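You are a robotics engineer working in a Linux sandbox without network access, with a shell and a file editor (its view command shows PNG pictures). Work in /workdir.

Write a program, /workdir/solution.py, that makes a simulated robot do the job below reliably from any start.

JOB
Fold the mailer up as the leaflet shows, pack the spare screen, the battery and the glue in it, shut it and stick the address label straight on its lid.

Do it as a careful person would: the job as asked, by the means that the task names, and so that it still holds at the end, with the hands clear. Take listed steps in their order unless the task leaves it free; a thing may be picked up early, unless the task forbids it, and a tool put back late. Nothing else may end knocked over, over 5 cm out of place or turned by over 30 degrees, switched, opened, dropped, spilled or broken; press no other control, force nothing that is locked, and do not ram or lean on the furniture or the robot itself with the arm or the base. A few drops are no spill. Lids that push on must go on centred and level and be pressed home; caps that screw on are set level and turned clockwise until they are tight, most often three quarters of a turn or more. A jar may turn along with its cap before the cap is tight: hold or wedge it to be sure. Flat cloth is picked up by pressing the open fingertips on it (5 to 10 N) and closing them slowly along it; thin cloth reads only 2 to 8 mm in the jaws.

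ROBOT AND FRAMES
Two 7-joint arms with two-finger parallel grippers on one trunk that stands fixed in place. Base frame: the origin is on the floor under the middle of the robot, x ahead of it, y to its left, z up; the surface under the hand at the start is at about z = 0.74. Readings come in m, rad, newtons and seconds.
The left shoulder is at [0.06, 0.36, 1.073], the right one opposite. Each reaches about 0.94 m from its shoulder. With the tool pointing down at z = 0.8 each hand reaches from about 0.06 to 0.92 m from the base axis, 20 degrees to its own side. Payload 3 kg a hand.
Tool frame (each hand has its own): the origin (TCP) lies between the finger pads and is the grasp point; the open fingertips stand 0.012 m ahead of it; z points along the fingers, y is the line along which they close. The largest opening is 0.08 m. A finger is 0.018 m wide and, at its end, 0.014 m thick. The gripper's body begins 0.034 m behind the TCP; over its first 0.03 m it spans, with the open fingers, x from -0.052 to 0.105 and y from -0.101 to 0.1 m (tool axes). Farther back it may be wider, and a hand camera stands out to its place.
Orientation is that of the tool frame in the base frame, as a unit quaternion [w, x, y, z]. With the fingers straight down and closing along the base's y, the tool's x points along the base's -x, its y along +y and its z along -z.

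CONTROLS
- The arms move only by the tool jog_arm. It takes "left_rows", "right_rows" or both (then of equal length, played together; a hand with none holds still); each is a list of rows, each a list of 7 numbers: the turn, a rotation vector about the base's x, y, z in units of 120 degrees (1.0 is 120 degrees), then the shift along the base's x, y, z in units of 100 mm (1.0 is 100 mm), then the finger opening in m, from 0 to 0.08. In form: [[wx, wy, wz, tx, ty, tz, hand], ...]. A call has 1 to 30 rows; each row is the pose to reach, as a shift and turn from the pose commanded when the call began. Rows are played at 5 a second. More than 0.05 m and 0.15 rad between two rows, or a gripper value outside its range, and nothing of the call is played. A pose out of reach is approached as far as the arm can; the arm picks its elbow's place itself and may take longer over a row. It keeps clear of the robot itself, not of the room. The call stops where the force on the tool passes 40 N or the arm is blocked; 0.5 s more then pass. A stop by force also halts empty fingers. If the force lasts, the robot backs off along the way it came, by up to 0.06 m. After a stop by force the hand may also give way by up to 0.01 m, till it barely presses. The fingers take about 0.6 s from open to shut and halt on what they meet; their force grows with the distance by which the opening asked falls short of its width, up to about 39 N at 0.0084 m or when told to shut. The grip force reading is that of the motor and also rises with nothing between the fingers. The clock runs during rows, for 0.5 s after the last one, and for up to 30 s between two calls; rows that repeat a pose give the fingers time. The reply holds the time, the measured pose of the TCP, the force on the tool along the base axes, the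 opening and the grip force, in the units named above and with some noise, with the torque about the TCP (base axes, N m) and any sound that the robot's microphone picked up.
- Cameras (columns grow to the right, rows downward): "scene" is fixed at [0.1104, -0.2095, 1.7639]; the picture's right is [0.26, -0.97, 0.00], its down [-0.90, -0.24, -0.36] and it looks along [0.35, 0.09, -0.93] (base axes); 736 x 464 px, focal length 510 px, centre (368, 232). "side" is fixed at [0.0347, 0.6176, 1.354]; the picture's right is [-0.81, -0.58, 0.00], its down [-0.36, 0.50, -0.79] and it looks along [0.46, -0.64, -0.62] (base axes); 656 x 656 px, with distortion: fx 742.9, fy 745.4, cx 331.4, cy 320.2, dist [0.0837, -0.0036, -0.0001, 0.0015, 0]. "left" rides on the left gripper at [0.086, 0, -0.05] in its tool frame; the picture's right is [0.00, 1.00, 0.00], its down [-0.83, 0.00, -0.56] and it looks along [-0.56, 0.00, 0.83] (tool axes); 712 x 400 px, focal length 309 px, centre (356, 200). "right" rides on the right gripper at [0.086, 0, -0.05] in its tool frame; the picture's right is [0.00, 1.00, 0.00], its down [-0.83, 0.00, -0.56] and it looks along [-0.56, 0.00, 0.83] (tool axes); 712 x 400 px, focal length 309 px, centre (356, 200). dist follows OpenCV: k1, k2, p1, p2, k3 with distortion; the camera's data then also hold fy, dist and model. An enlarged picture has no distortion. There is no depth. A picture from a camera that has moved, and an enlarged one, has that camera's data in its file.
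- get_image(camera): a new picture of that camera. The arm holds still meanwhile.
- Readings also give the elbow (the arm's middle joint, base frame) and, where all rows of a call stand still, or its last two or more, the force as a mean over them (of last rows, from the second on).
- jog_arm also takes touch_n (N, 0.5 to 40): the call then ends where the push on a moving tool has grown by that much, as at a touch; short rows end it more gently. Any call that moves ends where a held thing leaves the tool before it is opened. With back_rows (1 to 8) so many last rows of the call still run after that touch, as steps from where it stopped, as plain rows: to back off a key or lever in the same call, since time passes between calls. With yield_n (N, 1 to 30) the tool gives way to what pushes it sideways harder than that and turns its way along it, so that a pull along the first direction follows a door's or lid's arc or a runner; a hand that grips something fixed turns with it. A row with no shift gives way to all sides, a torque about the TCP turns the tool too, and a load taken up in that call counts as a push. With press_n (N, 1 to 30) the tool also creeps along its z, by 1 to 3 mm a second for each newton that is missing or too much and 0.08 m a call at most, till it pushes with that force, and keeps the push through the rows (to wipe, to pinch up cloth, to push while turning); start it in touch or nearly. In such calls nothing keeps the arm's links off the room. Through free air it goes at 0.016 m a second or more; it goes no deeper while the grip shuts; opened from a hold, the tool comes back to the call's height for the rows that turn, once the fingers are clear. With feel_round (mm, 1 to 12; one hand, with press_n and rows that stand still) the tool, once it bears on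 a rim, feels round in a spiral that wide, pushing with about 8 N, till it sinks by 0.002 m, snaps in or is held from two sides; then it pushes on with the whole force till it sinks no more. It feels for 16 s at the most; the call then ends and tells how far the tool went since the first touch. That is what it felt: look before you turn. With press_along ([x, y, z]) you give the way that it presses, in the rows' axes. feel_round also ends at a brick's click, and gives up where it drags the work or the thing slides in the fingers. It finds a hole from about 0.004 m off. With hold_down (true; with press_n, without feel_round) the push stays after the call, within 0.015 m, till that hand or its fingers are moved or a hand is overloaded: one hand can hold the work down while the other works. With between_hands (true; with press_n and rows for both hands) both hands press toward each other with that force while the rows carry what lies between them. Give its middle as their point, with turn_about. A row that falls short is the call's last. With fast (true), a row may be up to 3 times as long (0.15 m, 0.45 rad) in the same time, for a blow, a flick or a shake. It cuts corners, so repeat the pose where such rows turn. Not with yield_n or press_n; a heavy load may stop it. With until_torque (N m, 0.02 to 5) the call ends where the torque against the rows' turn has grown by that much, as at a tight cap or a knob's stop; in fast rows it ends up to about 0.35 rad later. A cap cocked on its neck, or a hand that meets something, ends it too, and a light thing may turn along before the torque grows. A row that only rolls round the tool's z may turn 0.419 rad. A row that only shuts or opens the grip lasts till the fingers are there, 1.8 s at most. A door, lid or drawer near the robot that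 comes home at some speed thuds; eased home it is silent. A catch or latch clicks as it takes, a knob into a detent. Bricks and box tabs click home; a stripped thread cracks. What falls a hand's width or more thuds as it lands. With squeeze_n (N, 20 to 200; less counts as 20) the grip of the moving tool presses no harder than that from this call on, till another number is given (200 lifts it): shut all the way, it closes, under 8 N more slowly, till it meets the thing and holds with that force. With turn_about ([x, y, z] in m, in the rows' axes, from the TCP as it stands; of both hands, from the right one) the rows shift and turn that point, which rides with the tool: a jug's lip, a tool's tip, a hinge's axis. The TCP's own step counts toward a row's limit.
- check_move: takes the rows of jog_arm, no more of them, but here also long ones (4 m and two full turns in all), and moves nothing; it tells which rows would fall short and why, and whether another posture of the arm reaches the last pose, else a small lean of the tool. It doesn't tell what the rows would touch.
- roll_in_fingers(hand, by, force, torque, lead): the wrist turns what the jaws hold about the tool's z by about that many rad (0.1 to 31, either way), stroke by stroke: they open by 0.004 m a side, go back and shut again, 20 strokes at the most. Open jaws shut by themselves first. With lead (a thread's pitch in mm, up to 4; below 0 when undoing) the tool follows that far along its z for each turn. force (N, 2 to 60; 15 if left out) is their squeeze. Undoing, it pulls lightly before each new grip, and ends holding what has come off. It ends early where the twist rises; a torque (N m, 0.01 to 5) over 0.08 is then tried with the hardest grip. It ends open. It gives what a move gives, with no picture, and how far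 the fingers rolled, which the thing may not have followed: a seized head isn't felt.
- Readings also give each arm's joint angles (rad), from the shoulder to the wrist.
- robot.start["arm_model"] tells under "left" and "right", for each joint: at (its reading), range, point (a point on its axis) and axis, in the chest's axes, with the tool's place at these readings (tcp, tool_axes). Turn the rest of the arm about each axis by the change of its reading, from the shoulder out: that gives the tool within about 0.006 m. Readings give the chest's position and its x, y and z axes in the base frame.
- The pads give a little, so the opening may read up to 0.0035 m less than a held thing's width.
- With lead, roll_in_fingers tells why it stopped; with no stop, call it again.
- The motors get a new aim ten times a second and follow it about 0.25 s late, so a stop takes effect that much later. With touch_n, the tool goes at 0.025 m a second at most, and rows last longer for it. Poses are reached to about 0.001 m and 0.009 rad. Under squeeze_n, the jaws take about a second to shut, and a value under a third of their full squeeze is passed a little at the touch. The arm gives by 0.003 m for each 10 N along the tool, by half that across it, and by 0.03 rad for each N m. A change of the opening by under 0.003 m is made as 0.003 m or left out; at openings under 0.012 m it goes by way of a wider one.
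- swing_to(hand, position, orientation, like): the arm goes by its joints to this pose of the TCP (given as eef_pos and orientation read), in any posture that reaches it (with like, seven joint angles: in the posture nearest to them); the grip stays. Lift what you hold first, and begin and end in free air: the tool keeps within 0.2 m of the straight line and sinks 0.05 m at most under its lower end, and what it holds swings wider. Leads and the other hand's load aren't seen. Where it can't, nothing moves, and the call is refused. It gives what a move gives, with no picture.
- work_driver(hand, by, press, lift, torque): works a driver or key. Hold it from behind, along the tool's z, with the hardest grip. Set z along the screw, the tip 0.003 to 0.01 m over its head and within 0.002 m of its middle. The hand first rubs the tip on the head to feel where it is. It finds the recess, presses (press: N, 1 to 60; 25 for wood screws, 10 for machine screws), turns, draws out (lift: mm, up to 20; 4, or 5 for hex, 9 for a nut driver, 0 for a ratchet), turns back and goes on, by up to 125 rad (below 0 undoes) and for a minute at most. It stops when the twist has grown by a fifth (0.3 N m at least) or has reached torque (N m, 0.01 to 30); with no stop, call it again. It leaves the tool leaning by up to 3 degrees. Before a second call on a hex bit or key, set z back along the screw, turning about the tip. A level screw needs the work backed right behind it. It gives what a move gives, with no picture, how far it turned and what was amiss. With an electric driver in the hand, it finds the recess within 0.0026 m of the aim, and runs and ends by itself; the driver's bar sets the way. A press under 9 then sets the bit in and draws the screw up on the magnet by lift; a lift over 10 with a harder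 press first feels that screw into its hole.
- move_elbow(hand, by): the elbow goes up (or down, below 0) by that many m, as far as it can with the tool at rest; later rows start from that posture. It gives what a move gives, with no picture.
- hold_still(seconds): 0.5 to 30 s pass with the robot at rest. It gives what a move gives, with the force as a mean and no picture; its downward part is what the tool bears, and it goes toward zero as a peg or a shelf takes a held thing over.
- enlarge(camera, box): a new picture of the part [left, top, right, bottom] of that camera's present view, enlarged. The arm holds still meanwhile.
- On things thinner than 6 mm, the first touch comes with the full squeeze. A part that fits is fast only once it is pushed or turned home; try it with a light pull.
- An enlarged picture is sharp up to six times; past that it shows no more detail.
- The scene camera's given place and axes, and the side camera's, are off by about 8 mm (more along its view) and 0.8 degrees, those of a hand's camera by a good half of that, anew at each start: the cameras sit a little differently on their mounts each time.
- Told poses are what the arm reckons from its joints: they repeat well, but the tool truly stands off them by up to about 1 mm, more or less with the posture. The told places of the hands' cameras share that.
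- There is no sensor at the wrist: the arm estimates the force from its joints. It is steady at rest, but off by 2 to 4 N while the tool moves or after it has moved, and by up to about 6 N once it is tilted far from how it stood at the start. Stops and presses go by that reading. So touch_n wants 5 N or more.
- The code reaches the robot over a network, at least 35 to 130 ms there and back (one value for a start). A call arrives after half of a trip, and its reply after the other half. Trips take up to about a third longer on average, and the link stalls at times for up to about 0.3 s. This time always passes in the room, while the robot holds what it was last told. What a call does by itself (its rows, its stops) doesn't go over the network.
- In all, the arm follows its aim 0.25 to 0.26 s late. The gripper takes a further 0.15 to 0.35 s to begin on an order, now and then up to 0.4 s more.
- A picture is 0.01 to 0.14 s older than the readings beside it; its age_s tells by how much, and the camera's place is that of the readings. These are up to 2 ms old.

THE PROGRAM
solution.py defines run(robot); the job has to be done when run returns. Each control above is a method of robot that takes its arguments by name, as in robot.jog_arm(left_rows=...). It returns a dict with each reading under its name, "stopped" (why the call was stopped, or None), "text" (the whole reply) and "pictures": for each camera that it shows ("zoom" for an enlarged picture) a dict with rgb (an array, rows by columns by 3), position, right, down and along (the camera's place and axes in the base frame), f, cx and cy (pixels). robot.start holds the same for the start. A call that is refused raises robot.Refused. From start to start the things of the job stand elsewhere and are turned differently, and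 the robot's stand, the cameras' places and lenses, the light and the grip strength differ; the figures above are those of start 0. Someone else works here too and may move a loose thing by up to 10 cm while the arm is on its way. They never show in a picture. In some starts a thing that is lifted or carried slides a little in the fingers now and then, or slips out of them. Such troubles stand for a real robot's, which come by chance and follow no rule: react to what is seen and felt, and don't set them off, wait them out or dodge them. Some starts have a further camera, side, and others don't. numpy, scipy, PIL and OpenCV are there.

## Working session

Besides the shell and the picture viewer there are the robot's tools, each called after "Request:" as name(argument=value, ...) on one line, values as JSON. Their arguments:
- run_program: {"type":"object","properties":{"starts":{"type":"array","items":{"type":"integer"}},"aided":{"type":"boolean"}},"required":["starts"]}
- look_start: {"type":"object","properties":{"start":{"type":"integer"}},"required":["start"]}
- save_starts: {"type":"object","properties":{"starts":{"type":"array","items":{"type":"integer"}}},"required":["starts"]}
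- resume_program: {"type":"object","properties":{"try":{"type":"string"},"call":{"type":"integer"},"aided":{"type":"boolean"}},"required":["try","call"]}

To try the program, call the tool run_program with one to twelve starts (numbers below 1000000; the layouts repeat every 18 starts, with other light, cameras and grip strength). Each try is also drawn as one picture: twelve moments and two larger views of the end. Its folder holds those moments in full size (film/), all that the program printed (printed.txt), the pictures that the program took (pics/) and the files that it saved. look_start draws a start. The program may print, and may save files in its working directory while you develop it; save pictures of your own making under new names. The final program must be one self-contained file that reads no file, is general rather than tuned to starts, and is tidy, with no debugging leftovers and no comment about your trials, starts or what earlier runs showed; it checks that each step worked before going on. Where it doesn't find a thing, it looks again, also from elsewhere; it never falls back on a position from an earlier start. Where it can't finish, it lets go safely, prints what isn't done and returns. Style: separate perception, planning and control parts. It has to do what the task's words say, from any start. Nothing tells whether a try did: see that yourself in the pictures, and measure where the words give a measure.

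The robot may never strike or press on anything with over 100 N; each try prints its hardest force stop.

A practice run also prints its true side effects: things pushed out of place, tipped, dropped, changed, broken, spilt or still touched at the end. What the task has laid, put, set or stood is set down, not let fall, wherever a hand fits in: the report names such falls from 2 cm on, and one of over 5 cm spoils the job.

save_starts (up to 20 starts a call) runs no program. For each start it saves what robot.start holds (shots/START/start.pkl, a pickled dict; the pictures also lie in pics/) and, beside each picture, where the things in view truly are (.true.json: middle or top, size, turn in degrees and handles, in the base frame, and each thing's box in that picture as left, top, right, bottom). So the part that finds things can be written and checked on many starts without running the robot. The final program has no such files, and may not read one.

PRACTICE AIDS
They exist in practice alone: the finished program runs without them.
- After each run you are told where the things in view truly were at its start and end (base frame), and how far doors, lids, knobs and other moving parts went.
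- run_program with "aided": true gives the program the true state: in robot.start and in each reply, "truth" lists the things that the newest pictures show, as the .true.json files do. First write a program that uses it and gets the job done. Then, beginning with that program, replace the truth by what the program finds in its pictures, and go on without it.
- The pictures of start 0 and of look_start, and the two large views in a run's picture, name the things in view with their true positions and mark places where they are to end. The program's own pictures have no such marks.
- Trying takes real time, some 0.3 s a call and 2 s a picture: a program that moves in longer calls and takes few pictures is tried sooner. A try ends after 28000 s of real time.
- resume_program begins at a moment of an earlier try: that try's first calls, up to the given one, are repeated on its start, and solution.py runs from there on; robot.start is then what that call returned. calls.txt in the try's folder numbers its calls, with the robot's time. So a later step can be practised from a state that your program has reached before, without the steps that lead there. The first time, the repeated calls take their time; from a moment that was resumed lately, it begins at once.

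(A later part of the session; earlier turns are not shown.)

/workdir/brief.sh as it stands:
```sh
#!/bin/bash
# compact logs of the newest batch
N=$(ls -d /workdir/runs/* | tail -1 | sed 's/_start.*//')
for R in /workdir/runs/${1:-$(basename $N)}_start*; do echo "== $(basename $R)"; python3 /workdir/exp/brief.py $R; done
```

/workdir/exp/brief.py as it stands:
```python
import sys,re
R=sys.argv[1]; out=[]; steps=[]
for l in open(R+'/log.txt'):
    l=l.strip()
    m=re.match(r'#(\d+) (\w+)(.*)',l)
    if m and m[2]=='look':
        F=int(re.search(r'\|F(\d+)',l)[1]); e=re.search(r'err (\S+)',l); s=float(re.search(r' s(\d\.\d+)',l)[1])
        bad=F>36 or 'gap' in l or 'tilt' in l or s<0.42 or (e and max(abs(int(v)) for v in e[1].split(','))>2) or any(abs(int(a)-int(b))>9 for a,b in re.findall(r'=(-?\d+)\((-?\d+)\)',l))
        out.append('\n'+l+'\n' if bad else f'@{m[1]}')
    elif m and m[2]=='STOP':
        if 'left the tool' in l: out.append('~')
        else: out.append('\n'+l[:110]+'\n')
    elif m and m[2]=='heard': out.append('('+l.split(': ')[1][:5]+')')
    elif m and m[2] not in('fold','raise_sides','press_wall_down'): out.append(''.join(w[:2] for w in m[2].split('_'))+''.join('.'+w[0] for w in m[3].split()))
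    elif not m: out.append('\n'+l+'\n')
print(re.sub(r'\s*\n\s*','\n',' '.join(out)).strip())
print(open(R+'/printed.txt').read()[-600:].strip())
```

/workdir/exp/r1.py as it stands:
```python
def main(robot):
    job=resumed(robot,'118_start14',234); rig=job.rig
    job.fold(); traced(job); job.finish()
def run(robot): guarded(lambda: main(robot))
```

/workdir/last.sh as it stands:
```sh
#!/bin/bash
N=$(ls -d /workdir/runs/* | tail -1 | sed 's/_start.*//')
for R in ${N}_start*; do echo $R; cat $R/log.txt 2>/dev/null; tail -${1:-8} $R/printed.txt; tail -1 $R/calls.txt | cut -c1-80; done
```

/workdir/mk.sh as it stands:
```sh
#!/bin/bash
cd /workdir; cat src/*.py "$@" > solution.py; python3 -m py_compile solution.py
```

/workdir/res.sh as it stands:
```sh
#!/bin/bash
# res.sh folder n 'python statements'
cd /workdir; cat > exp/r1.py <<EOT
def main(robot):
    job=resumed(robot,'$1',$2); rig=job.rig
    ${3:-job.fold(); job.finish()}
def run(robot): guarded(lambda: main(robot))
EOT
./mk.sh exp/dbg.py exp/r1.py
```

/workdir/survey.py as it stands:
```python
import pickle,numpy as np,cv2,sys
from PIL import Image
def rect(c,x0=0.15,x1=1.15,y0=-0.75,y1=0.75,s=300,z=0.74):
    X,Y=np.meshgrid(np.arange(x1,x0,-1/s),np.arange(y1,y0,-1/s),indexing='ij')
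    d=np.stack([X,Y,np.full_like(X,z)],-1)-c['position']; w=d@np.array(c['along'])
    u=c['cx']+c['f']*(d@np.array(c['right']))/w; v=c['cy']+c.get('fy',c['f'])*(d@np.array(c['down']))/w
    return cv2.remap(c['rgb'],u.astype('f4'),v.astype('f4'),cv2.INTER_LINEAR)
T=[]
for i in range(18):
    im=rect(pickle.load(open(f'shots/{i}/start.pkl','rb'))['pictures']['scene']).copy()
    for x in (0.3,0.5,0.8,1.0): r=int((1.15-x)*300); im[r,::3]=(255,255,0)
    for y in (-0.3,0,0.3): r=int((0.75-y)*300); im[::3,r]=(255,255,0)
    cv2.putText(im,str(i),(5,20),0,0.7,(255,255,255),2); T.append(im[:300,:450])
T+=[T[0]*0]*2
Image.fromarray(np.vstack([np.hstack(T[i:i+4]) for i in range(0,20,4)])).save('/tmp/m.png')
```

Request:
run_program(starts=[1,5,12], aided=true)

```text
start 1: the program ran to its end; ended at 872 s after 382 calls; force stops 1, the hardest at 40 N; side effects: order label is still touched; picture: runs/121_start1/film.png
truly, at the start (base frame, m): mailer middle [0.484, -0.069, 0.741], turned -106.0 degrees; spare screen middle [0.687, 0.115, 0.748], turned 41.0 degrees; mailer inside top [0.488, -0.07, 0.743], turned -106.0 degrees; battery middle [0.476, 0.242, 0.748], turned 47.0 degrees; glue middle [0.771, 0.228, 0.749], turned 178.0 degrees; address label middle [0.508, -0.504, 0.815], turned -70.0 degrees; mailer left inner wall middle [0.538, 0.115, 0.741], turned to -0.0 degrees (shut 90.0, open 0.0); mailer left wall top middle [0.528, 0.081, 0.741], turned to -0.0 degrees (shut 90.0, open 0.0); mailer left outer wall middle [0.518, 0.047, 0.741], turned to -0.0 degrees (shut 90.0, open 0.0); mailer left front ear middle [0.437, 0.056, 0.741], turned to -0.0 degrees (shut 90.0, open 0.0); mailer right wall top middle [0.44, -0.219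, 0.741], turned to -0.0 degrees (shut 90.0, open 0.0); mailer right back ear middle [0.531, -0.194, 0.741], turned to 0.0 degrees (shut 90.0, open 0.0); mailer right inner wall middle [0.43, -0.253, 0.741], turned to -0.0 degrees (shut 90.0, open 0.0); mailer right outer wall middle [0.45, -0.185, 0.741], turned to -0.0 degrees (shut 90.0, open 0.0); mailer left back ear middle [0.591, 0.01, 0.741], turned to 0.0 degrees (shut 90.0, open 0.0); mailer right lid wing middle [0.61, -0.211, 0.741], turned to 0.0 degrees (shut 90.0, open 0.0)
truly, at the end (base frame, m): mailer middle [0.485, 0.031, 0.741], turned -91.0 degrees; spare screen middle [0.487, 0.032, 0.751], turned 90.0 degrees; mailer inside top [0.489, 0.031, 0.743], turned -91.0 degrees; battery middle [0.488, 0.029, 0.767], turned 90.0 degrees; glue middle [0.489, 0.028, 0.784], turned 91.0 degrees; address label middle [0.506, -0.432, 0.892], turned -73.0 degrees; label feeder middle [0.546, -0.49, 0.777], turned -70.0 degrees; mailer left wall top middle [0.487, 0.116, 0.807], turned to 88.0 degrees (shut 90.0, open 0.0); mailer left front ear middle [0.459, 0.117, 0.773], turned to 89.4 degrees (shut 90.0, open 0.0); mailer left lid wing middle [0.489, 0.107, 0.781], turned to 92.0 degrees (shut 90.0, open 0.0); mailer left outer wall middle [0.487, 0.119, 0.774], turned to 89.6 degrees (shut 90.0, open 0.0); mailer left inner wall middle [0.487, 0.112, 0.775], turned to 91.3 degrees (shut 90.0, open 0.0); mailer lid middle [0.486, 0.031, 0.804], turned to 91.5 degrees (shut 90.0, open 0.0); mailer left back ear middle [0.514, 0.116, 0.772], turned to 89.4 degrees (shut 90.0, open 0.0); mailer front wall middle [0.436, 0.032, 0.774], turned to 89.4 degrees (shut 90.0, open 0.0); mailer tuck flap middle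 [0.439, 0.032, 0.773], turned to 88.1 degrees (shut 90.0, open 0.0)
truly, parts that move: mailer left inner wall turns from 90 (shut) to 0 (open) degrees: -0 at the start, -0.1 to 123.9 on the way, 91.3 at the end; mailer left wall top turns from 90 (shut) to 0 (open) degrees: -0 at the start, -5.1 to 92.4 on the way, 88 at the end; mailer left outer wall turns from 90 (shut) to 0 (open) degrees: -0 at the start, -1.2 to 90.5 on the way, 89.6 at the end; mailer left front ear turns from 90 (shut) to 0 (open) degrees: -0 at the start, -56.5 to 150.2 on the way, 89.4 at the end; mailer right wall top turns from 90 (shut) to 0 (open) degrees: -0 at the start, -5.1 to 90.6 on the way, 88.3 at the end; mailer right back ear turns from 90 (shut) to 0 (open) degrees: 0 at the start, -39.6 to 150.4 on the way, 89.4 at the end; mailer right inner wall turns from 90 (shut) to 0 (open) degrees: -0 at the start, -0 to 121.9 on the way, 91.1 at the end; mailer right outer wall turns from 90 (shut) to 0 (open) degrees: -0 at the start, -1.2 to 90.4 on the way, 89.6 at the end
Drawing back, as a move was cut short: stopped in row 10 (left hand): the force on the tool passed its limit at 40 N (the readings are from after the stop); the commanded pose is now the measured one

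start 5: the program ran to its end; ended at 66 s after 42 calls; force stops 1, the hardest at 40 N; side effects: order label feed is still touched; picture: runs/121_start5/film.png
truly, at the start (base frame, m): mailer middle [0.67, -0.112, 0.741], turned 68.0 degrees; spare screen middle [0.399, 0.184, 0.748], turned -177.0 degrees; mailer inside top [0.666, -0.111, 0.743], turned 68.0 degrees; battery middle [0.572, 0.224, 0.748], turned 61.0 degrees; glue middle [0.724, 0.252, 0.749], turned 98.0 degrees; address label middle [0.578, -0.385, 0.815], turned -112.0 degrees; label feeder middle [0.616, -0.401, 0.777], turned -112.0 degrees; mailer left wall top middle [0.611, -0.258, 0.741], turned to -0.0 degrees (shut 90.0, open 0.0); mailer left inner wall middle [0.598, -0.29, 0.741], turned to -0.0 degrees (shut 90.0, open 0.0); mailer left outer wall middle [0.624, -0.224, 0.741], turned to -0.0 degrees (shut 90.0, open 0.0); mailer left front ear middle [0.704, -0.241, 0.741], turned to -0.0 degrees (shut 90.0, open 0.0); mailer right inner wall middle [0.742, 0.065, 0.741], turned to -0.0 degrees (shut 90.0, open 0.0); mailer right lid wing middle [0.559, 0.041, 0.741], turned to 0.0 degrees (shut 90.0, open 0.0); mailer left back ear middle [0.556, -0.181, 0.741], turned to 0.0 degrees (shut 90.0, open 0.0); mailer right back ear middle [0.636, 0.016, 0.741], turned to 0.0 degrees (shut 90.0, open 0.0); mailer right wall top middle [0.729, 0.033, 0.741], turned to -0.0 degrees (shut 90.0, open 0.0)
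truly, at the end (base frame, m): mailer middle [0.67, -0.112, 0.741], turned 68.0 degrees; spare screen middle [0.405, 0.6, 0.748], turned 180.0 degrees; mailer inside top [0.666, -0.111, 0.743], turned 68.0 degrees; battery middle [0.583, 0.6, 0.748], turned 179.0 degrees; glue middle [0.724, 0.252, 0.749], turned 98.0 degrees; address label middle [0.578, -0.385, 0.815], turned -112.0 degrees; mailer left front ear middle [0.704, -0.241, 0.741], turned to -0.0 degrees (shut 90.0, open 0.0); mailer right lid wing middle [0.559, 0.041, 0.741], turned to 0.0 degrees (shut 90.0, open 0.0); mailer left wall top middle [0.611, -0.258, 0.741], turned to -0.0 degrees (shut 90.0, open 0.0); mailer left outer wall middle [0.624, -0.224, 0.741], turned to -0.0 degrees (shut 90.0, open 0.0); mailer left inner wall middle [0.598, -0.29, 0.741], turned to -0.0 degrees (shut 90.0, open 0.0); mailer tuck flap middle [0.45, -0.023, 0.741], turned to -0.0 degrees (shut 90.0, open 0.0); mailer lid middle [0.52, -0.052, 0.741], turned to -0.0 degrees (shut 90.0, open 0.0); label feeder middle [0.616, -0.401, 0.777], turned -112.0 degrees; mailer front wall middle [0.745, -0.143, 0.741], turned to 0.0 degrees (shut 90.0, open 0.0); mailer right back ear middle [0.636, 0.016, 0.741], turned to 0.0 degrees (shut 90.0, open 0.0)
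truly, parts that move: mailer left wall top turns from 90 (shut) to 0 (open) degrees: -0 at the start, -0 to -0 on the way, -0 at the end; mailer left inner wall turns from 90 (shut) to 0 (open) degrees: -0 at the start, -0 to -0 on the way, -0 at the end; mailer left outer wall turns from 90 (shut) to 0 (open) degrees: -0 at the start, -0 to -0 on the way, -0 at the end; mailer left front ear turns from 90 (shut) to 0 (open) degrees: -0 at the start, -0 to -0 on the way, -0 at the end; mailer right inner wall turns from 90 (shut) to 0 (open) degrees: -0 at the start, -0 to -0 on the way, -0 at the end; mailer right lid wing turns from 90 (shut) to 0 (open) degrees: 0 at the start, 0 to 0 on the way, 0 at the end; mailer left back ear turns from 90 (shut) to 0 (open) degrees: 0 at the start, 0 to 0 on the way, 0 at the end; mailer right back ear turns from 90 (shut) to 0 (open) degrees: 0 at the start, 0 to 0 on the way, 0 at the end

start 12: the program ran to its end; ended at 253 s after 154 calls; force stops 1, the hardest at 40 N; side effects: none; picture: runs/121_start12/film.png
truly, at the start (base frame, m): mailer middle [0.465, -0.097, 0.741], turned -114.0 degrees; spare screen middle [0.432, 0.197, 0.748], turned 148.0 degrees; mailer inside top [0.469, -0.099, 0.743], turned -114.0 degrees; battery middle [0.435, 0.334, 0.748], turned 138.0 degrees; glue middle [0.598, 0.205, 0.749], turned 23.0 degrees; address label middle [0.615, -0.414, 0.815], turned -86.0 degrees; mailer left inner wall middle [0.544, 0.078, 0.741], turned to -0.0 degrees (shut 90.0, open 0.0); mailer right back ear middle [0.495, -0.227, 0.741], turned to 0.0 degrees (shut 90.0, open 0.0); mailer right lid wing middle [0.571, -0.254, 0.741], turned to 0.0 degrees (shut 90.0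, open 0.0); mailer left wall top middle [0.529, 0.046, 0.741], turned to -0.0 degrees (shut 90.0, open 0.0); mailer right outer wall middle [0.416, -0.207, 0.741], turned to -0.0 degrees (shut 90.0, open 0.0); mailer back wall middle [0.54, -0.13, 0.741], turned to -0.0 degrees (shut 90.0, open 0.0); mailer right wall top middle [0.401, -0.24, 0.741], turned to -0.0 degrees (shut 90.0, open 0.0); mailer lid middle [0.613, -0.163, 0.741], turned to -0.0 degrees (shut 90.0, open 0.0); mailer right inner wall middle [0.387, -0.272, 0.741], turned to -0.0 degrees (shut 90.0, open 0.0); mailer left outer wall middle [0.515, 0.014, 0.741], turned to -0.0 degrees (shut 90.0, open 0.0)
truly, at the end (base frame, m): mailer middle [0.511, -0.068, 0.742], turned -3.0 degrees; spare screen middle [0.442, 0.499, 0.764], turned 180.0 degrees; mailer inside top [0.512, -0.064, 0.743], turned -3.0 degrees; battery middle [0.442, 0.5, 0.748], turned 180.0 degrees; glue middle [0.601, 0.519, 0.749], turned -180.0 degrees; address label middle [0.615, -0.414, 0.815], turned -86.0 degrees; mailer right front ear middle [0.614, -0.152, 0.749], turned to 0.5 degrees (shut 90.0, open 0.0); mailer left lid wing middle [0.419, 0.098, 0.742], turned to 0.1 degrees (shut 90.0, open 0.0); mailer front wall middle [0.508, -0.148, 0.749], turned to 13.7 degrees (shut 90.0, open 0.0); mailer left back ear middle [0.409, 0.017, 0.742], turned to 0.1 degrees (shut 90.0, open 0.0); label feeder middle [0.655, -0.411, 0.777], turned -86.0 degrees; mailer lid middle [0.519, 0.093, 0.742], turned to 0.0 degrees (shut 90.0, open 0.0); mailer tuck flap middle [0.523, 0.169, 0.742], turned to -0.1 degrees (shut 90.0, open 0.0); mailer right outer wall middle [0.632, -0.074, 0.742], turned to 0.0 degrees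 (shut 90.0, open 0.0); mailer right wall top middle [0.668, -0.075, 0.742], turned to 0.1 degrees (shut 90.0, open 0.0); mailer right inner wall middle [0.703, -0.077, 0.742], turned to 0.1 degrees (shut 90.0, open 0.0)
truly, parts that move: mailer left inner wall turns from 90 (shut) to 0 (open) degrees: -0 at the start, -0 to -0 on the way, 0 at the end; mailer right back ear turns from 90 (shut) to 0 (open) degrees: 0 at the start, 0 to 0 on the way, 0 at the end; mailer right lid wing turns from 90 (shut) to 0 (open) degrees: 0 at the start, 0 to 0 on the way, 0 at the end; mailer left wall top turns from 90 (shut) to 0 (open) degrees: -0 at the start, -0 to 0.1 on the way, 0.1 at the end; mailer right outer wall turns from 90 (shut) to 0 (open) degrees: -0 at the start, -0 to 0.1 on the way, 0 at the end; mailer back wall turns from 90 (shut) to 0 (open) degrees: -0 at the start, -0 to -0 on the way, 0 at the end; mailer right wall top turns from 90 (shut) to 0 (open) degrees: -0 at the start, -0 to 0.1 on the way, 0.1 at the end; mailer lid turns from 90 (shut) to 0 (open) degrees: -0 at the start, -0 to -0 on the way, 0 at the end
Drawing back, as a move was cut short: stopped in row 2 (left hand): the force on the tool passed its limit at 40 N (the readings are from after the stop); the commanded pose is now the measured one
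```

```bash
cd /workdir; ./brief.sh; ls runs | tail -3
```

```text
== 121_start1
survey [ 0. -0. -1.] [ 2.  1. -0.] [1. 1. 0.] [ 2. -0. -1.] [-2. -1. -1.] places (570, -30, 29) (470, 20, 79)
seas.b seas.g seas.s.s @55 cabyco @65 cabyco @75 crfr @87 crtu @99 foba @115 fofr @130 cabytu @141 fobaea.l @157 fofrea.l @169 fobaea.r @185 fofrea.r @197 crli @207 stfr @217 stba @227 losi prliho.r (click) prliho.l (click) @266 fotu @282 fowi.l @295 fowi.r ~ @309 pa.s.s pa.b pa.g @360 shli
#368 STOP stopped in row 10 (left hand): the force on the tool passed its limit at 40 N (the readings are from
wi @376 stla
#382 ['right hand out of reach, approached as far as the arm can: row 2 (row 2: joint 4, 6 at its end (1 is at the shoulder); short by 0.006 m and 0.017 rad)']
TROUBLE a move was cut short: out of reach
Drawing back, as a move was cut short: stopped in row 10 (left hand): the force on the tool passed its limit at 40 N (the readings are from after the stop); the commanded pose is now the measured one
== 121_start12
survey [ 0.  0. -0.] [1. 1. 0.] [0. 1. 0.] [3. 1. 0.] [ 0. -1. -0.] places (520, -90, 16) (440, 20, 19)
seas.b seas.g
#27 STOP stopped in row 5 (left hand): the force on the tool changed by as much as was asked; the commanded po
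seas.s.s
#53 STOP stopped in row 4 (left hand): the force on the tool changed by as much as was asked; the commanded po
@63 cabyco @73 cabyco @83 cabyco @93 crfr
#98 STOP stopped in row 2 (left hand): the force on the tool passed its limit at 40 N (the readings are from a
wi @106 crtu @118 crtu @130 crtu @142 crtu @154
TROUBLE tuck
Drawing back, as a move was cut short: stopped in row 2 (left hand): the force on the tool passed its limit at 40 N (the readings are from after the stop); the commanded pose is now the measured one
== 121_start5
survey [1. 1. 0.] [-2. -1.  1.] [-2.  1.  0.] [ 0.  2. -0.] [ 2. -0.  0.] places (520, -30, 52) (470, 20, 53)
seas.b seas.s.s @41 cabyco
#42 STOP stopped in row 8 (right hand): the force on the tool passed its limit at 40 N (the readings are from
TROUBLE a move was cut short: stopped in row 8 (right hand): the force on the tool passed its limit at 40 N (the readings are from after the stop); the commanded pose is now the measured one

121_start1
121_start12
121_start5
```

```bash
cd /workdir && cat runs/121_start12/log.txt | cut -c1-170; sed -n '94,99p;107,113p' runs/121_start12/calls.txt | cut -c1-220; ls runs/121_start12/film
```

```text
survey [ 0.  0. -0.] [1. 1. 0.] [0. 1. 0.] [3. 1. 0.] [ 0. -1. -0.] places (520, -90, 16) (440, 20, 19)
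#7 set_aside battery
#21 set_aside glue
  #27 STOP stopped in row 5 (left hand): the force on the tool changed by as much as was asked; the commanded pose now lies on the row's line
#43 set_aside spare screen
  #53 STOP stopped in row 4 (left hand): the force on the tool changed by as much as was asked; the commanded pose now lies on the row's line
#63 look 465,-97,-114 s0.86 err 0,0,-0  |F3
#63 fold
#63 carry_by_corners
#73 look 467,-98,-21 s0.75 err 0,0,-1  |F2 lim(0.13, 'rq4#64')
#73 carry_by_corners
#83 look 505,-85,-5 s0.83 err 1,0,0  |F9
#83 carry_by_corners
#93 look 511,-86,-3 s0.84 err 0,0,-0  |F5
#93 crease_front
  #98 STOP stopped in row 2 (left hand): the force on the tool passed its limit at 40 N (the readings are from after the stop); the commanded
#98 withdraw
#106 look 511,-83,-3 s0.76 err 0,-1,-0 F=17(16) |F20
#106 crease_tuck
#118 look 511,-79,-3 s0.76 err 0,-0,-0 F=16(15) T=1(-0) |F7
#118 crease_tuck
#130 look 512,-76,-3 s0.77 err 1,0,-0 F=15(14) T=1(-0) |F7
#130 crease_tuck
#142 look 512,-72,-3 s0.78 err 1,-0,-0 F=15(14) T=1(-0) |F8
#142 crease_tuck
#154 look 512,-68,-3 s0.79 err 1,-0,0 F=14(14) T=1(-0) |F7
TROUBLE tuck
94 150.2 s jog_arm
95 151.6 s jog_arm
96 154.0 s jog_arm
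97 156.3 s jog_arm
98 157.3 s jog_arm
99 160.8 s jog_arm
107 175.0 s jog_arm
108 175.7 s jog_arm
109 178.5 s jog_arm
110 180.7 s jog_arm
111 182.4 s jog_arm
112 183.2 s jog_arm
113 187.5 s jog_arm
00_0s.png
01_22s.png
02_43s.png
03_55s.png
04_73s.png
05_92s.png
06_112s.png
07_135s.png
08_161s.png
09_181s.png
10_216s.png
11_253s.png
```

View /workdir/runs/121_start12/film.png

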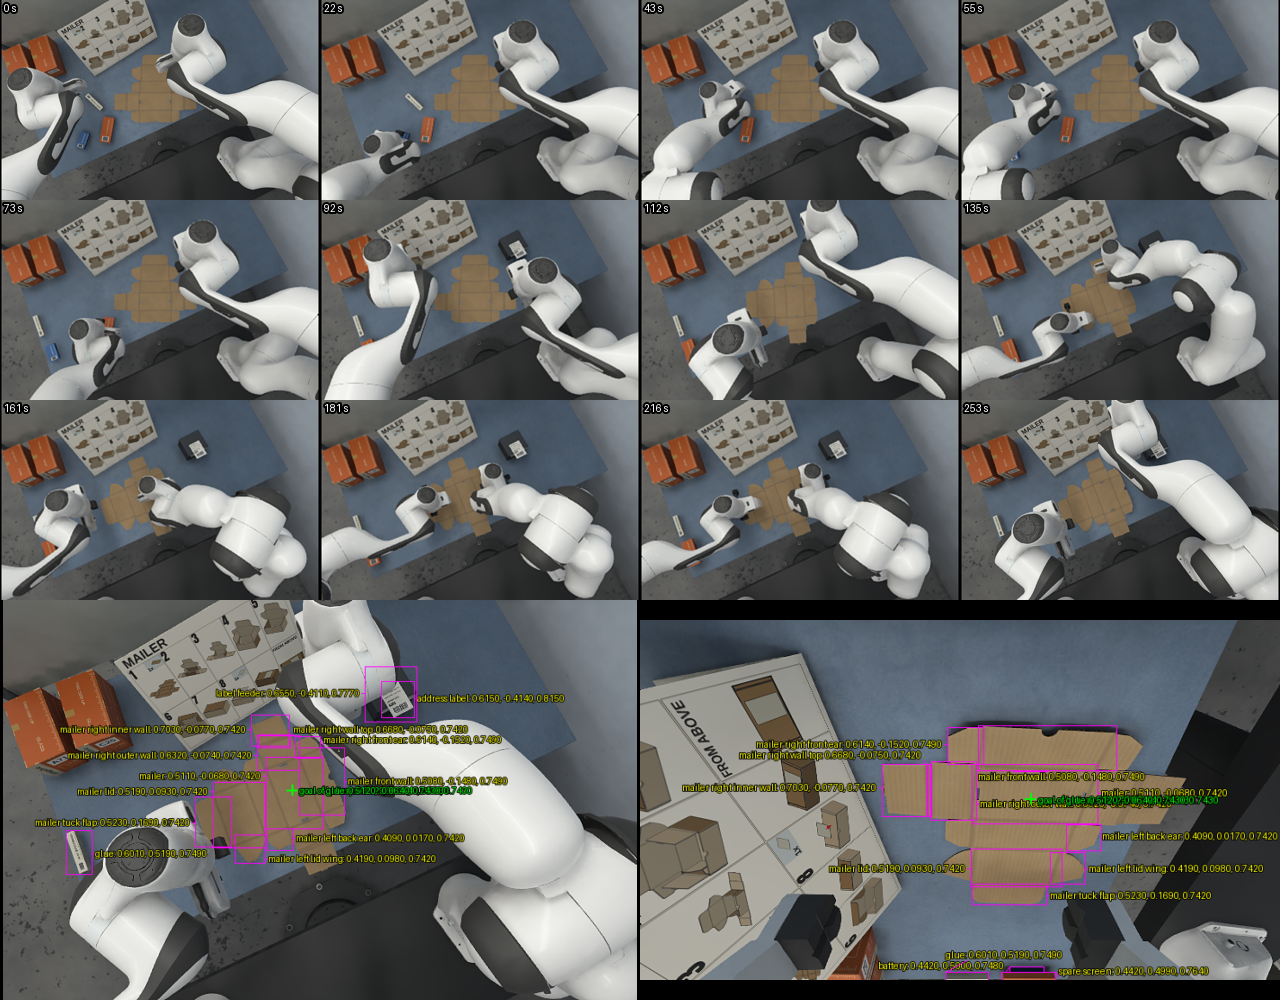

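```bash
cd /workdir && ./res.sh 121_start12 93 "traced(job); q(rig); job.attempt(job.crease_front); q(rig); job.look(); job.crease_tuck(); q(rig)"
```

```text
(no output)
```

Request:
resume_program(try="121_start12", call=93, aided=true)

```text
start 12: the program ran to its end; ended at 184 s after 20 calls; force stops 1, the hardest at 40 N; side effects: none; picture: runs/122_start12/film.png
truly, at the start (base frame, m): mailer middle [0.465, -0.097, 0.741], turned -114.0 degrees; spare screen middle [0.432, 0.197, 0.748], turned 148.0 degrees; mailer inside top [0.469, -0.099, 0.743], turned -114.0 degrees; battery middle [0.435, 0.334, 0.748], turned 138.0 degrees; glue middle [0.598, 0.205, 0.749], turned 23.0 degrees; address label middle [0.615, -0.414, 0.815], turned -86.0 degrees; mailer left inner wall middle [0.544, 0.078, 0.741], turned to -0.0 degrees (shut 90.0, open 0.0); mailer right back ear middle [0.495, -0.227, 0.741], turned to 0.0 degrees (shut 90.0, open 0.0); mailer right lid wing middle [0.571, -0.254, 0.741], turned to 0.0 degrees (shut 90.0, open 0.0); mailer left wall top middle [0.529, 0.046, 0.741], turned to -0.0 degrees (shut 90.0, open 0.0); mailer right outer wall middle [0.416, -0.207, 0.741], turned to -0.0 degrees (shut 90.0, open 0.0); mailer back wall middle [0.54, -0.13, 0.741], turned to -0.0 degrees (shut 90.0, open 0.0); mailer right wall top middle [0.401, -0.24, 0.741], turned to -0.0 degrees (shut 90.0, open 0.0); mailer lid middle [0.613, -0.163, 0.741], turned to -0.0 degrees (shut 90.0, open 0.0); mailer right inner wall middle [0.387, -0.272, 0.741], turned to -0.0 degrees (shut 90.0, open 0.0); mailer left outer wall middle [0.515, 0.014, 0.741], turned to -0.0 degrees (shut 90.0, open 0.0)
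truly, at the end (base frame, m): mailer middle [0.511, -0.079, 0.741], turned -3.0 degrees; spare screen middle [0.442, 0.499, 0.764], turned 180.0 degrees; mailer inside top [0.511, -0.075, 0.743], turned -3.0 degrees; battery middle [0.442, 0.5, 0.748], turned 180.0 degrees; glue middle [0.601, 0.519, 0.749], turned -180.0 degrees; address label middle [0.615, -0.414, 0.815], turned -86.0 degrees; mailer front wall middle [0.507, -0.159, 0.75], turned to 15.6 degrees (shut 90.0, open 0.0); mailer tuck flap middle [0.524, 0.158, 0.742], turned to -0.1 degrees (shut 90.0, open 0.0); mailer lid middle [0.52, 0.082, 0.742], turned to 0.0 degrees (shut 90.0, open 0.0); mailer right front ear middle [0.613, -0.164, 0.75], turned to 0.6 degrees (shut 90.0, open 0.0); mailer left front ear middle [0.401, -0.152, 0.75], turned to 0.0 degrees (shut 90.0, open 0.0); mailer right lid wing middle [0.62, 0.076, 0.742], turned to 0.0 degrees (shut 90.0, open 0.0); mailer left lid wing middle [0.419, 0.087, 0.742], turned to 0.1 degrees (shut 90.0, open 0.0); mailer back wall middle [0.515, 0.002, 0.742], turned to 0.0 degrees (shut 90.0, open 0.0); mailer right outer wall middle [0.632, -0.086, 0.742], turned to 0.0 degrees (shut 90.0, open 0.0); mailer left outer wall middle [0.39, -0.073, 0.742], turned to 0.0 degrees (shut 90.0, open 0.0)
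truly, parts that move: mailer left inner wall turns from 90 (shut) to 0 (open) degrees: -0 at the start, -0 to -0 on the way, 0 at the end; mailer right back ear turns from 90 (shut) to 0 (open) degrees: 0 at the start, 0 to 0 on the way, 0 at the end; mailer right lid wing turns from 90 (shut) to 0 (open) degrees: 0 at the start, 0 to 0 on the way, 0 at the end; mailer left wall top turns from 90 (shut) to 0 (open) degrees: -0 at the start, -0 to 0.1 on the way, 0.1 at the end; mailer right outer wall turns from 90 (shut) to 0 (open) degrees: -0 at the start, -0 to 0.1 on the way, 0 at the end; mailer back wall turns from 90 (shut) to 0 (open) degrees: -0 at the start, -0 to -0 on the way, 0 at the end; mailer right wall top turns from 90 (shut) to 0 (open) degrees: -0 at the start, -0 to 0.1 on the way, 0.1 at the end; mailer lid turns from 90 (shut) to 0 (open) degrees: -0 at the start, -0 to -0 on the way, 0 at the end
Drawing back, as a move was cut short: stopped in row 2 (left hand): the force on the tool passed its limit at 40 N (the readings are from after the stop); the commanded pose is now the measured one
```

```bash
cd /workdir && ./last.sh 3 | cut -c1-200
```

```text
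/workdir/runs/122_start12
 l[ 180.  -72. -106.  244.  -67.  120.  -42.] r[ -22.   13.   44.  196.   -6.  106. -132.]
#94 crease_front
#95 l[ -0. 278.   6.] r[-22. -81.  10.] box[-0. -0.  2.]y0t0  
#96 l[ -0. 278.  -4.] le[ 1. -0.  4.]F[-2.  2. 11.]o59.5g0 box[-0. -0.  2.]y0t0  
#97 r[-22. -61.   2.] le[1. 3. 4.]F[-3.  9. 12.]o59.8g0 re[-1. -7. -1.]F[ -1. -16.   2.]o80.0g0 box[-1.  6.  2.]y0t0  
#98 r[-22. -43.  35.] le[1. 5. 4.]F[-2. 13. 12.]o59.8g0 re[-1. -6.  2.]F[ -4. -18.  11.]o80.0g0 box[-1.  8.  1.]y0t0 F=42 
  #99 STOP stopped in row 2 (left hand): the force on the tool passed its limit at 40 N (the readings are from after the stop); the commanded
#99 r[-22. -86.  27.] box[-1.  4.  2.]y0t0 F=16 
#99 withdraw
#100 l[ -0. 278. 160.] box[-1.  4.  2.]y0t0 F=16 
#101 r[-21. -42. 160.] box[-1.  4.  2.]y0t0 F=16 
 l[ 205.  -66. -171.  234.  -87.   92.  -68.] r[ 69.  13. -15. 235. -19.  78.  73.]
#102 l[-101.  206.  300.] r[-101. -156.  300.] box[-1.  4.  2.]y0t0 F=16 
#105 l[119. 194. 300.] r[ 119. -144.  300.] box[-1.  4.  2.]y0t0 F=16 
#107 look 511,-82,-3 s0.78 err 0,-0,-0 F=17(16) |F21
#107 crease_tuck
#108 l[ -0. 235.  10.] r[  -0. -124.    6.] box[-0.  0.  2.]y0t0 F=16 
#109 r[  -0. -120.    4.] box[-0.  2.  1.]y0t0 F=16 
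#110 l[  0. 213.  -1.] le[2. 6. 6.]F[-1.  4.  4.]o80.0g0 box[-0.  1.  2.]y0t0 F=16 
#111 l[ -0. 204.  25.] box[-0.  3.  1.]y0t0 F=16 
#112 l[  0. 241.  27.] box[-0.  3.  1.]y0t0 F=16 
#113 l[  0. 241.  67.] r[   0. -134.   40.] box[-0.  3.  1.]y0t0 F=16 
 l[ 214. -112. -187.  230. -132.   90. -206.] r[  81.   40.  -41.  247.   47.   34. -154.]
Drawing back, as a move was cut short: stopped in row 2 (left hand): the force on the tool passed its limit at 40 N (the readings are from after the stop); the commanded pose is now the measured one
113 184.3 s jog_arm
```

```bash
cd /workdir && ls runs | grep -E '^(08[5-9]|09[0-6])' | tr '\n' ' '; echo; ls runs/095_start*/ | head -20 | tr '\n' ' '; echo; ls /tmp/w 2>/dev/null | head -40 | tr '\n' ' '; echo; cat exp/slide.py | head -40; cat exp/survey.py | head -30
```

```text
085_start14 086_start14 087_start14 088_start14 089_start14 090_start14 091_start14 092_start14 093_start14 094_start14 095_start0 095_start1 095_start2 095_start3 095_start4 095_start5 095_start6 095_start7 095_start8 096_start14 
runs/095_start0/: calls.txt film film.png pics printed.txt solution.py  runs/095_start1/: calls.txt film film.png pics printed.txt solution.py  runs/095_start2/: calls.txt film film.png 
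log.txt old.py 
def run(robot):
    g=Rig(robot); W=tframe(truth(robot.start)['mailer'])
    g.move(**{h:[g.aim[h]._replace(tip=g.aim[h].tip*vec(1,1,0)+vec(0,0,400)),WORLD.pose((380,-SIGN[h]*300,450),lean(EX,10),-EX,80)] for h in HANDS})
    g.go('left',WORLD.pose((420,480,300),EZ,-EX,80))
    def P(F,z,cam): return F.pose((0,10,z),EZ,cam,80)
    def tell(tag,F):
        r=robot.get_image(camera='right'); t=truth(r).get('mailer')
        log(tag,g.force('right'),np.round(g.joints('right'),2).tolist(),t and (F.local(np.array(t['centre'])*1000-[0,0,740]),wrap(t['yaw']-F.yaw)))
    for z,dyaw in ((1,86),(-1,-86),(-3,86)):
        cam=heading(180-W.yaw-dyaw/2)
        g.go('right',P(W,100,cam),P(W,12,cam)); g.go('right',P(W,z,cam),step=3); tell('pressed',W)
        A=Frame(450,40,W.yaw); g.go('right',P(A,z,cam),step=15); tell('shifted',A)
        B=Frame(450,40,W.yaw+dyaw); g.go('right',*[P(Frame(450,40,a),z,cam) for a in np.linspace(A.yaw,B.yaw,20)],step=15); tell('turned',B)
        g.go('right',P(B,15,cam),P(B,150,cam)); tell('lifted',B)
        W=tframe(truth(robot.get_image(camera='right'))['mailer'])
def run(robot):
    g=Rig(robot)
    g.move(**{h:[g.aim[h]._replace(tip=g.aim[h].tip*vec(1,1,0)+vec(0,0,400)),WORLD.pose((380,-SIGN[h]*300,450),lean(EX,10),-EX,80)] for h in HANDS})
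    for c in ('left','right','scene'): g.picture(c)
    print(g.joints('left'),g.joints('right'))
```

```bash
cd /workdir && grep -l shifted runs/*/log.txt | while read f; do echo $f; cut -c1-150 $f | head -14; done; ls runs | grep -v start14 | tr '\n' ' '; ls runs/095_start0/pics runs/121_start5/pics | head -30 | tr '\n' ' '
```

```text
runs/096_start14/log.txt
pressed [-1.  -1.8  4.9] [0.61, 0.74, 0.25, 1.92, -0.33, 0.53, 1.83] (array([0., 0., 1.]), 0.0)
shifted [-2.2  1.3  7. ] [0.52, 0.64, 0.23, 2.1, -0.33, 0.43, 1.76] (array([-43.8,   4.1,   1. ]), 1.0)
turned [1.1 0.6 7.3] [0.27, 0.71, 0.5, 2.08, -0.68, 0.52, 0.52] (array([-13.,  45.,   1.]), -77.0)
lifted [-1.2 -1.   2.3] [0.06, 0.4, 0.76, 2.15, -0.41, 0.74, 0.34] (array([-13.,  45.,   1.]), -77.0)
pressed [-3.4 -1.7  9.2] [0.33, 0.76, 0.5, 1.98, -0.67, 0.56, 0.55] (array([0., 0., 1.]), 0.0)
shifted [-2.6  2.6  9.1] [0.24, 0.72, 0.51, 2.07, -0.7, 0.52, 0.51] (array([-31.,  -1.,   1.]), 1.0)
turned [-1.1  0.7 10.5] [0.51, 0.62, 0.24, 2.15, -0.35, 0.41, 1.77] (array([ -2.4, -31.7,   1. ]), 75.0)
lifted [ 0.7 -0.1  0.3] [0.41, 0.28, 0.37, 2.2, -0.16, 0.68, 1.64] (array([ -2.4, -31.7,   2. ]), 75.0)
pressed [-4.6 -5.3 13.2] [0.55, 0.68, 0.26, 2.04, -0.36, 0.47, 1.83] (array([0., 0., 1.]), 0.0)
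002_start13 003_start0 004_start1 005_start1 006_start1 007_start1 008_start1 009_start1 010_start1 011_start1 012_start1 013_start1 014_start1 015_start1 016_start1 017_start1 018_start1 019_start8 020_start8 021_start8 022_start8 023_start8 024_start8 025_start8 026_start8 027_start8 028_start8 029_start8 095_start0 095_start1 095_start2 095_start3 095_start4 095_start5 095_start6 095_start7 095_start8 121_start1 121_start12 121_start5 122_start12 runs/095_start0/pics: 000_left.json 000_left.png 000_right.json 000_right.png 000_scene.json 000_scene.png 000_side.json 000_side.png 003_left.json 003_left.png 004_right.json 004_right.png 005_scene.json 005_scene.png  runs/121_start5/pics: 000_left.json 000_left.png 000_right.json 000_right.png 000_scene.json 000_scene.png 000_side.json 000_side.png 003_left.json 003_left.png 004_right.json 004_right.png 007_left.json 
```

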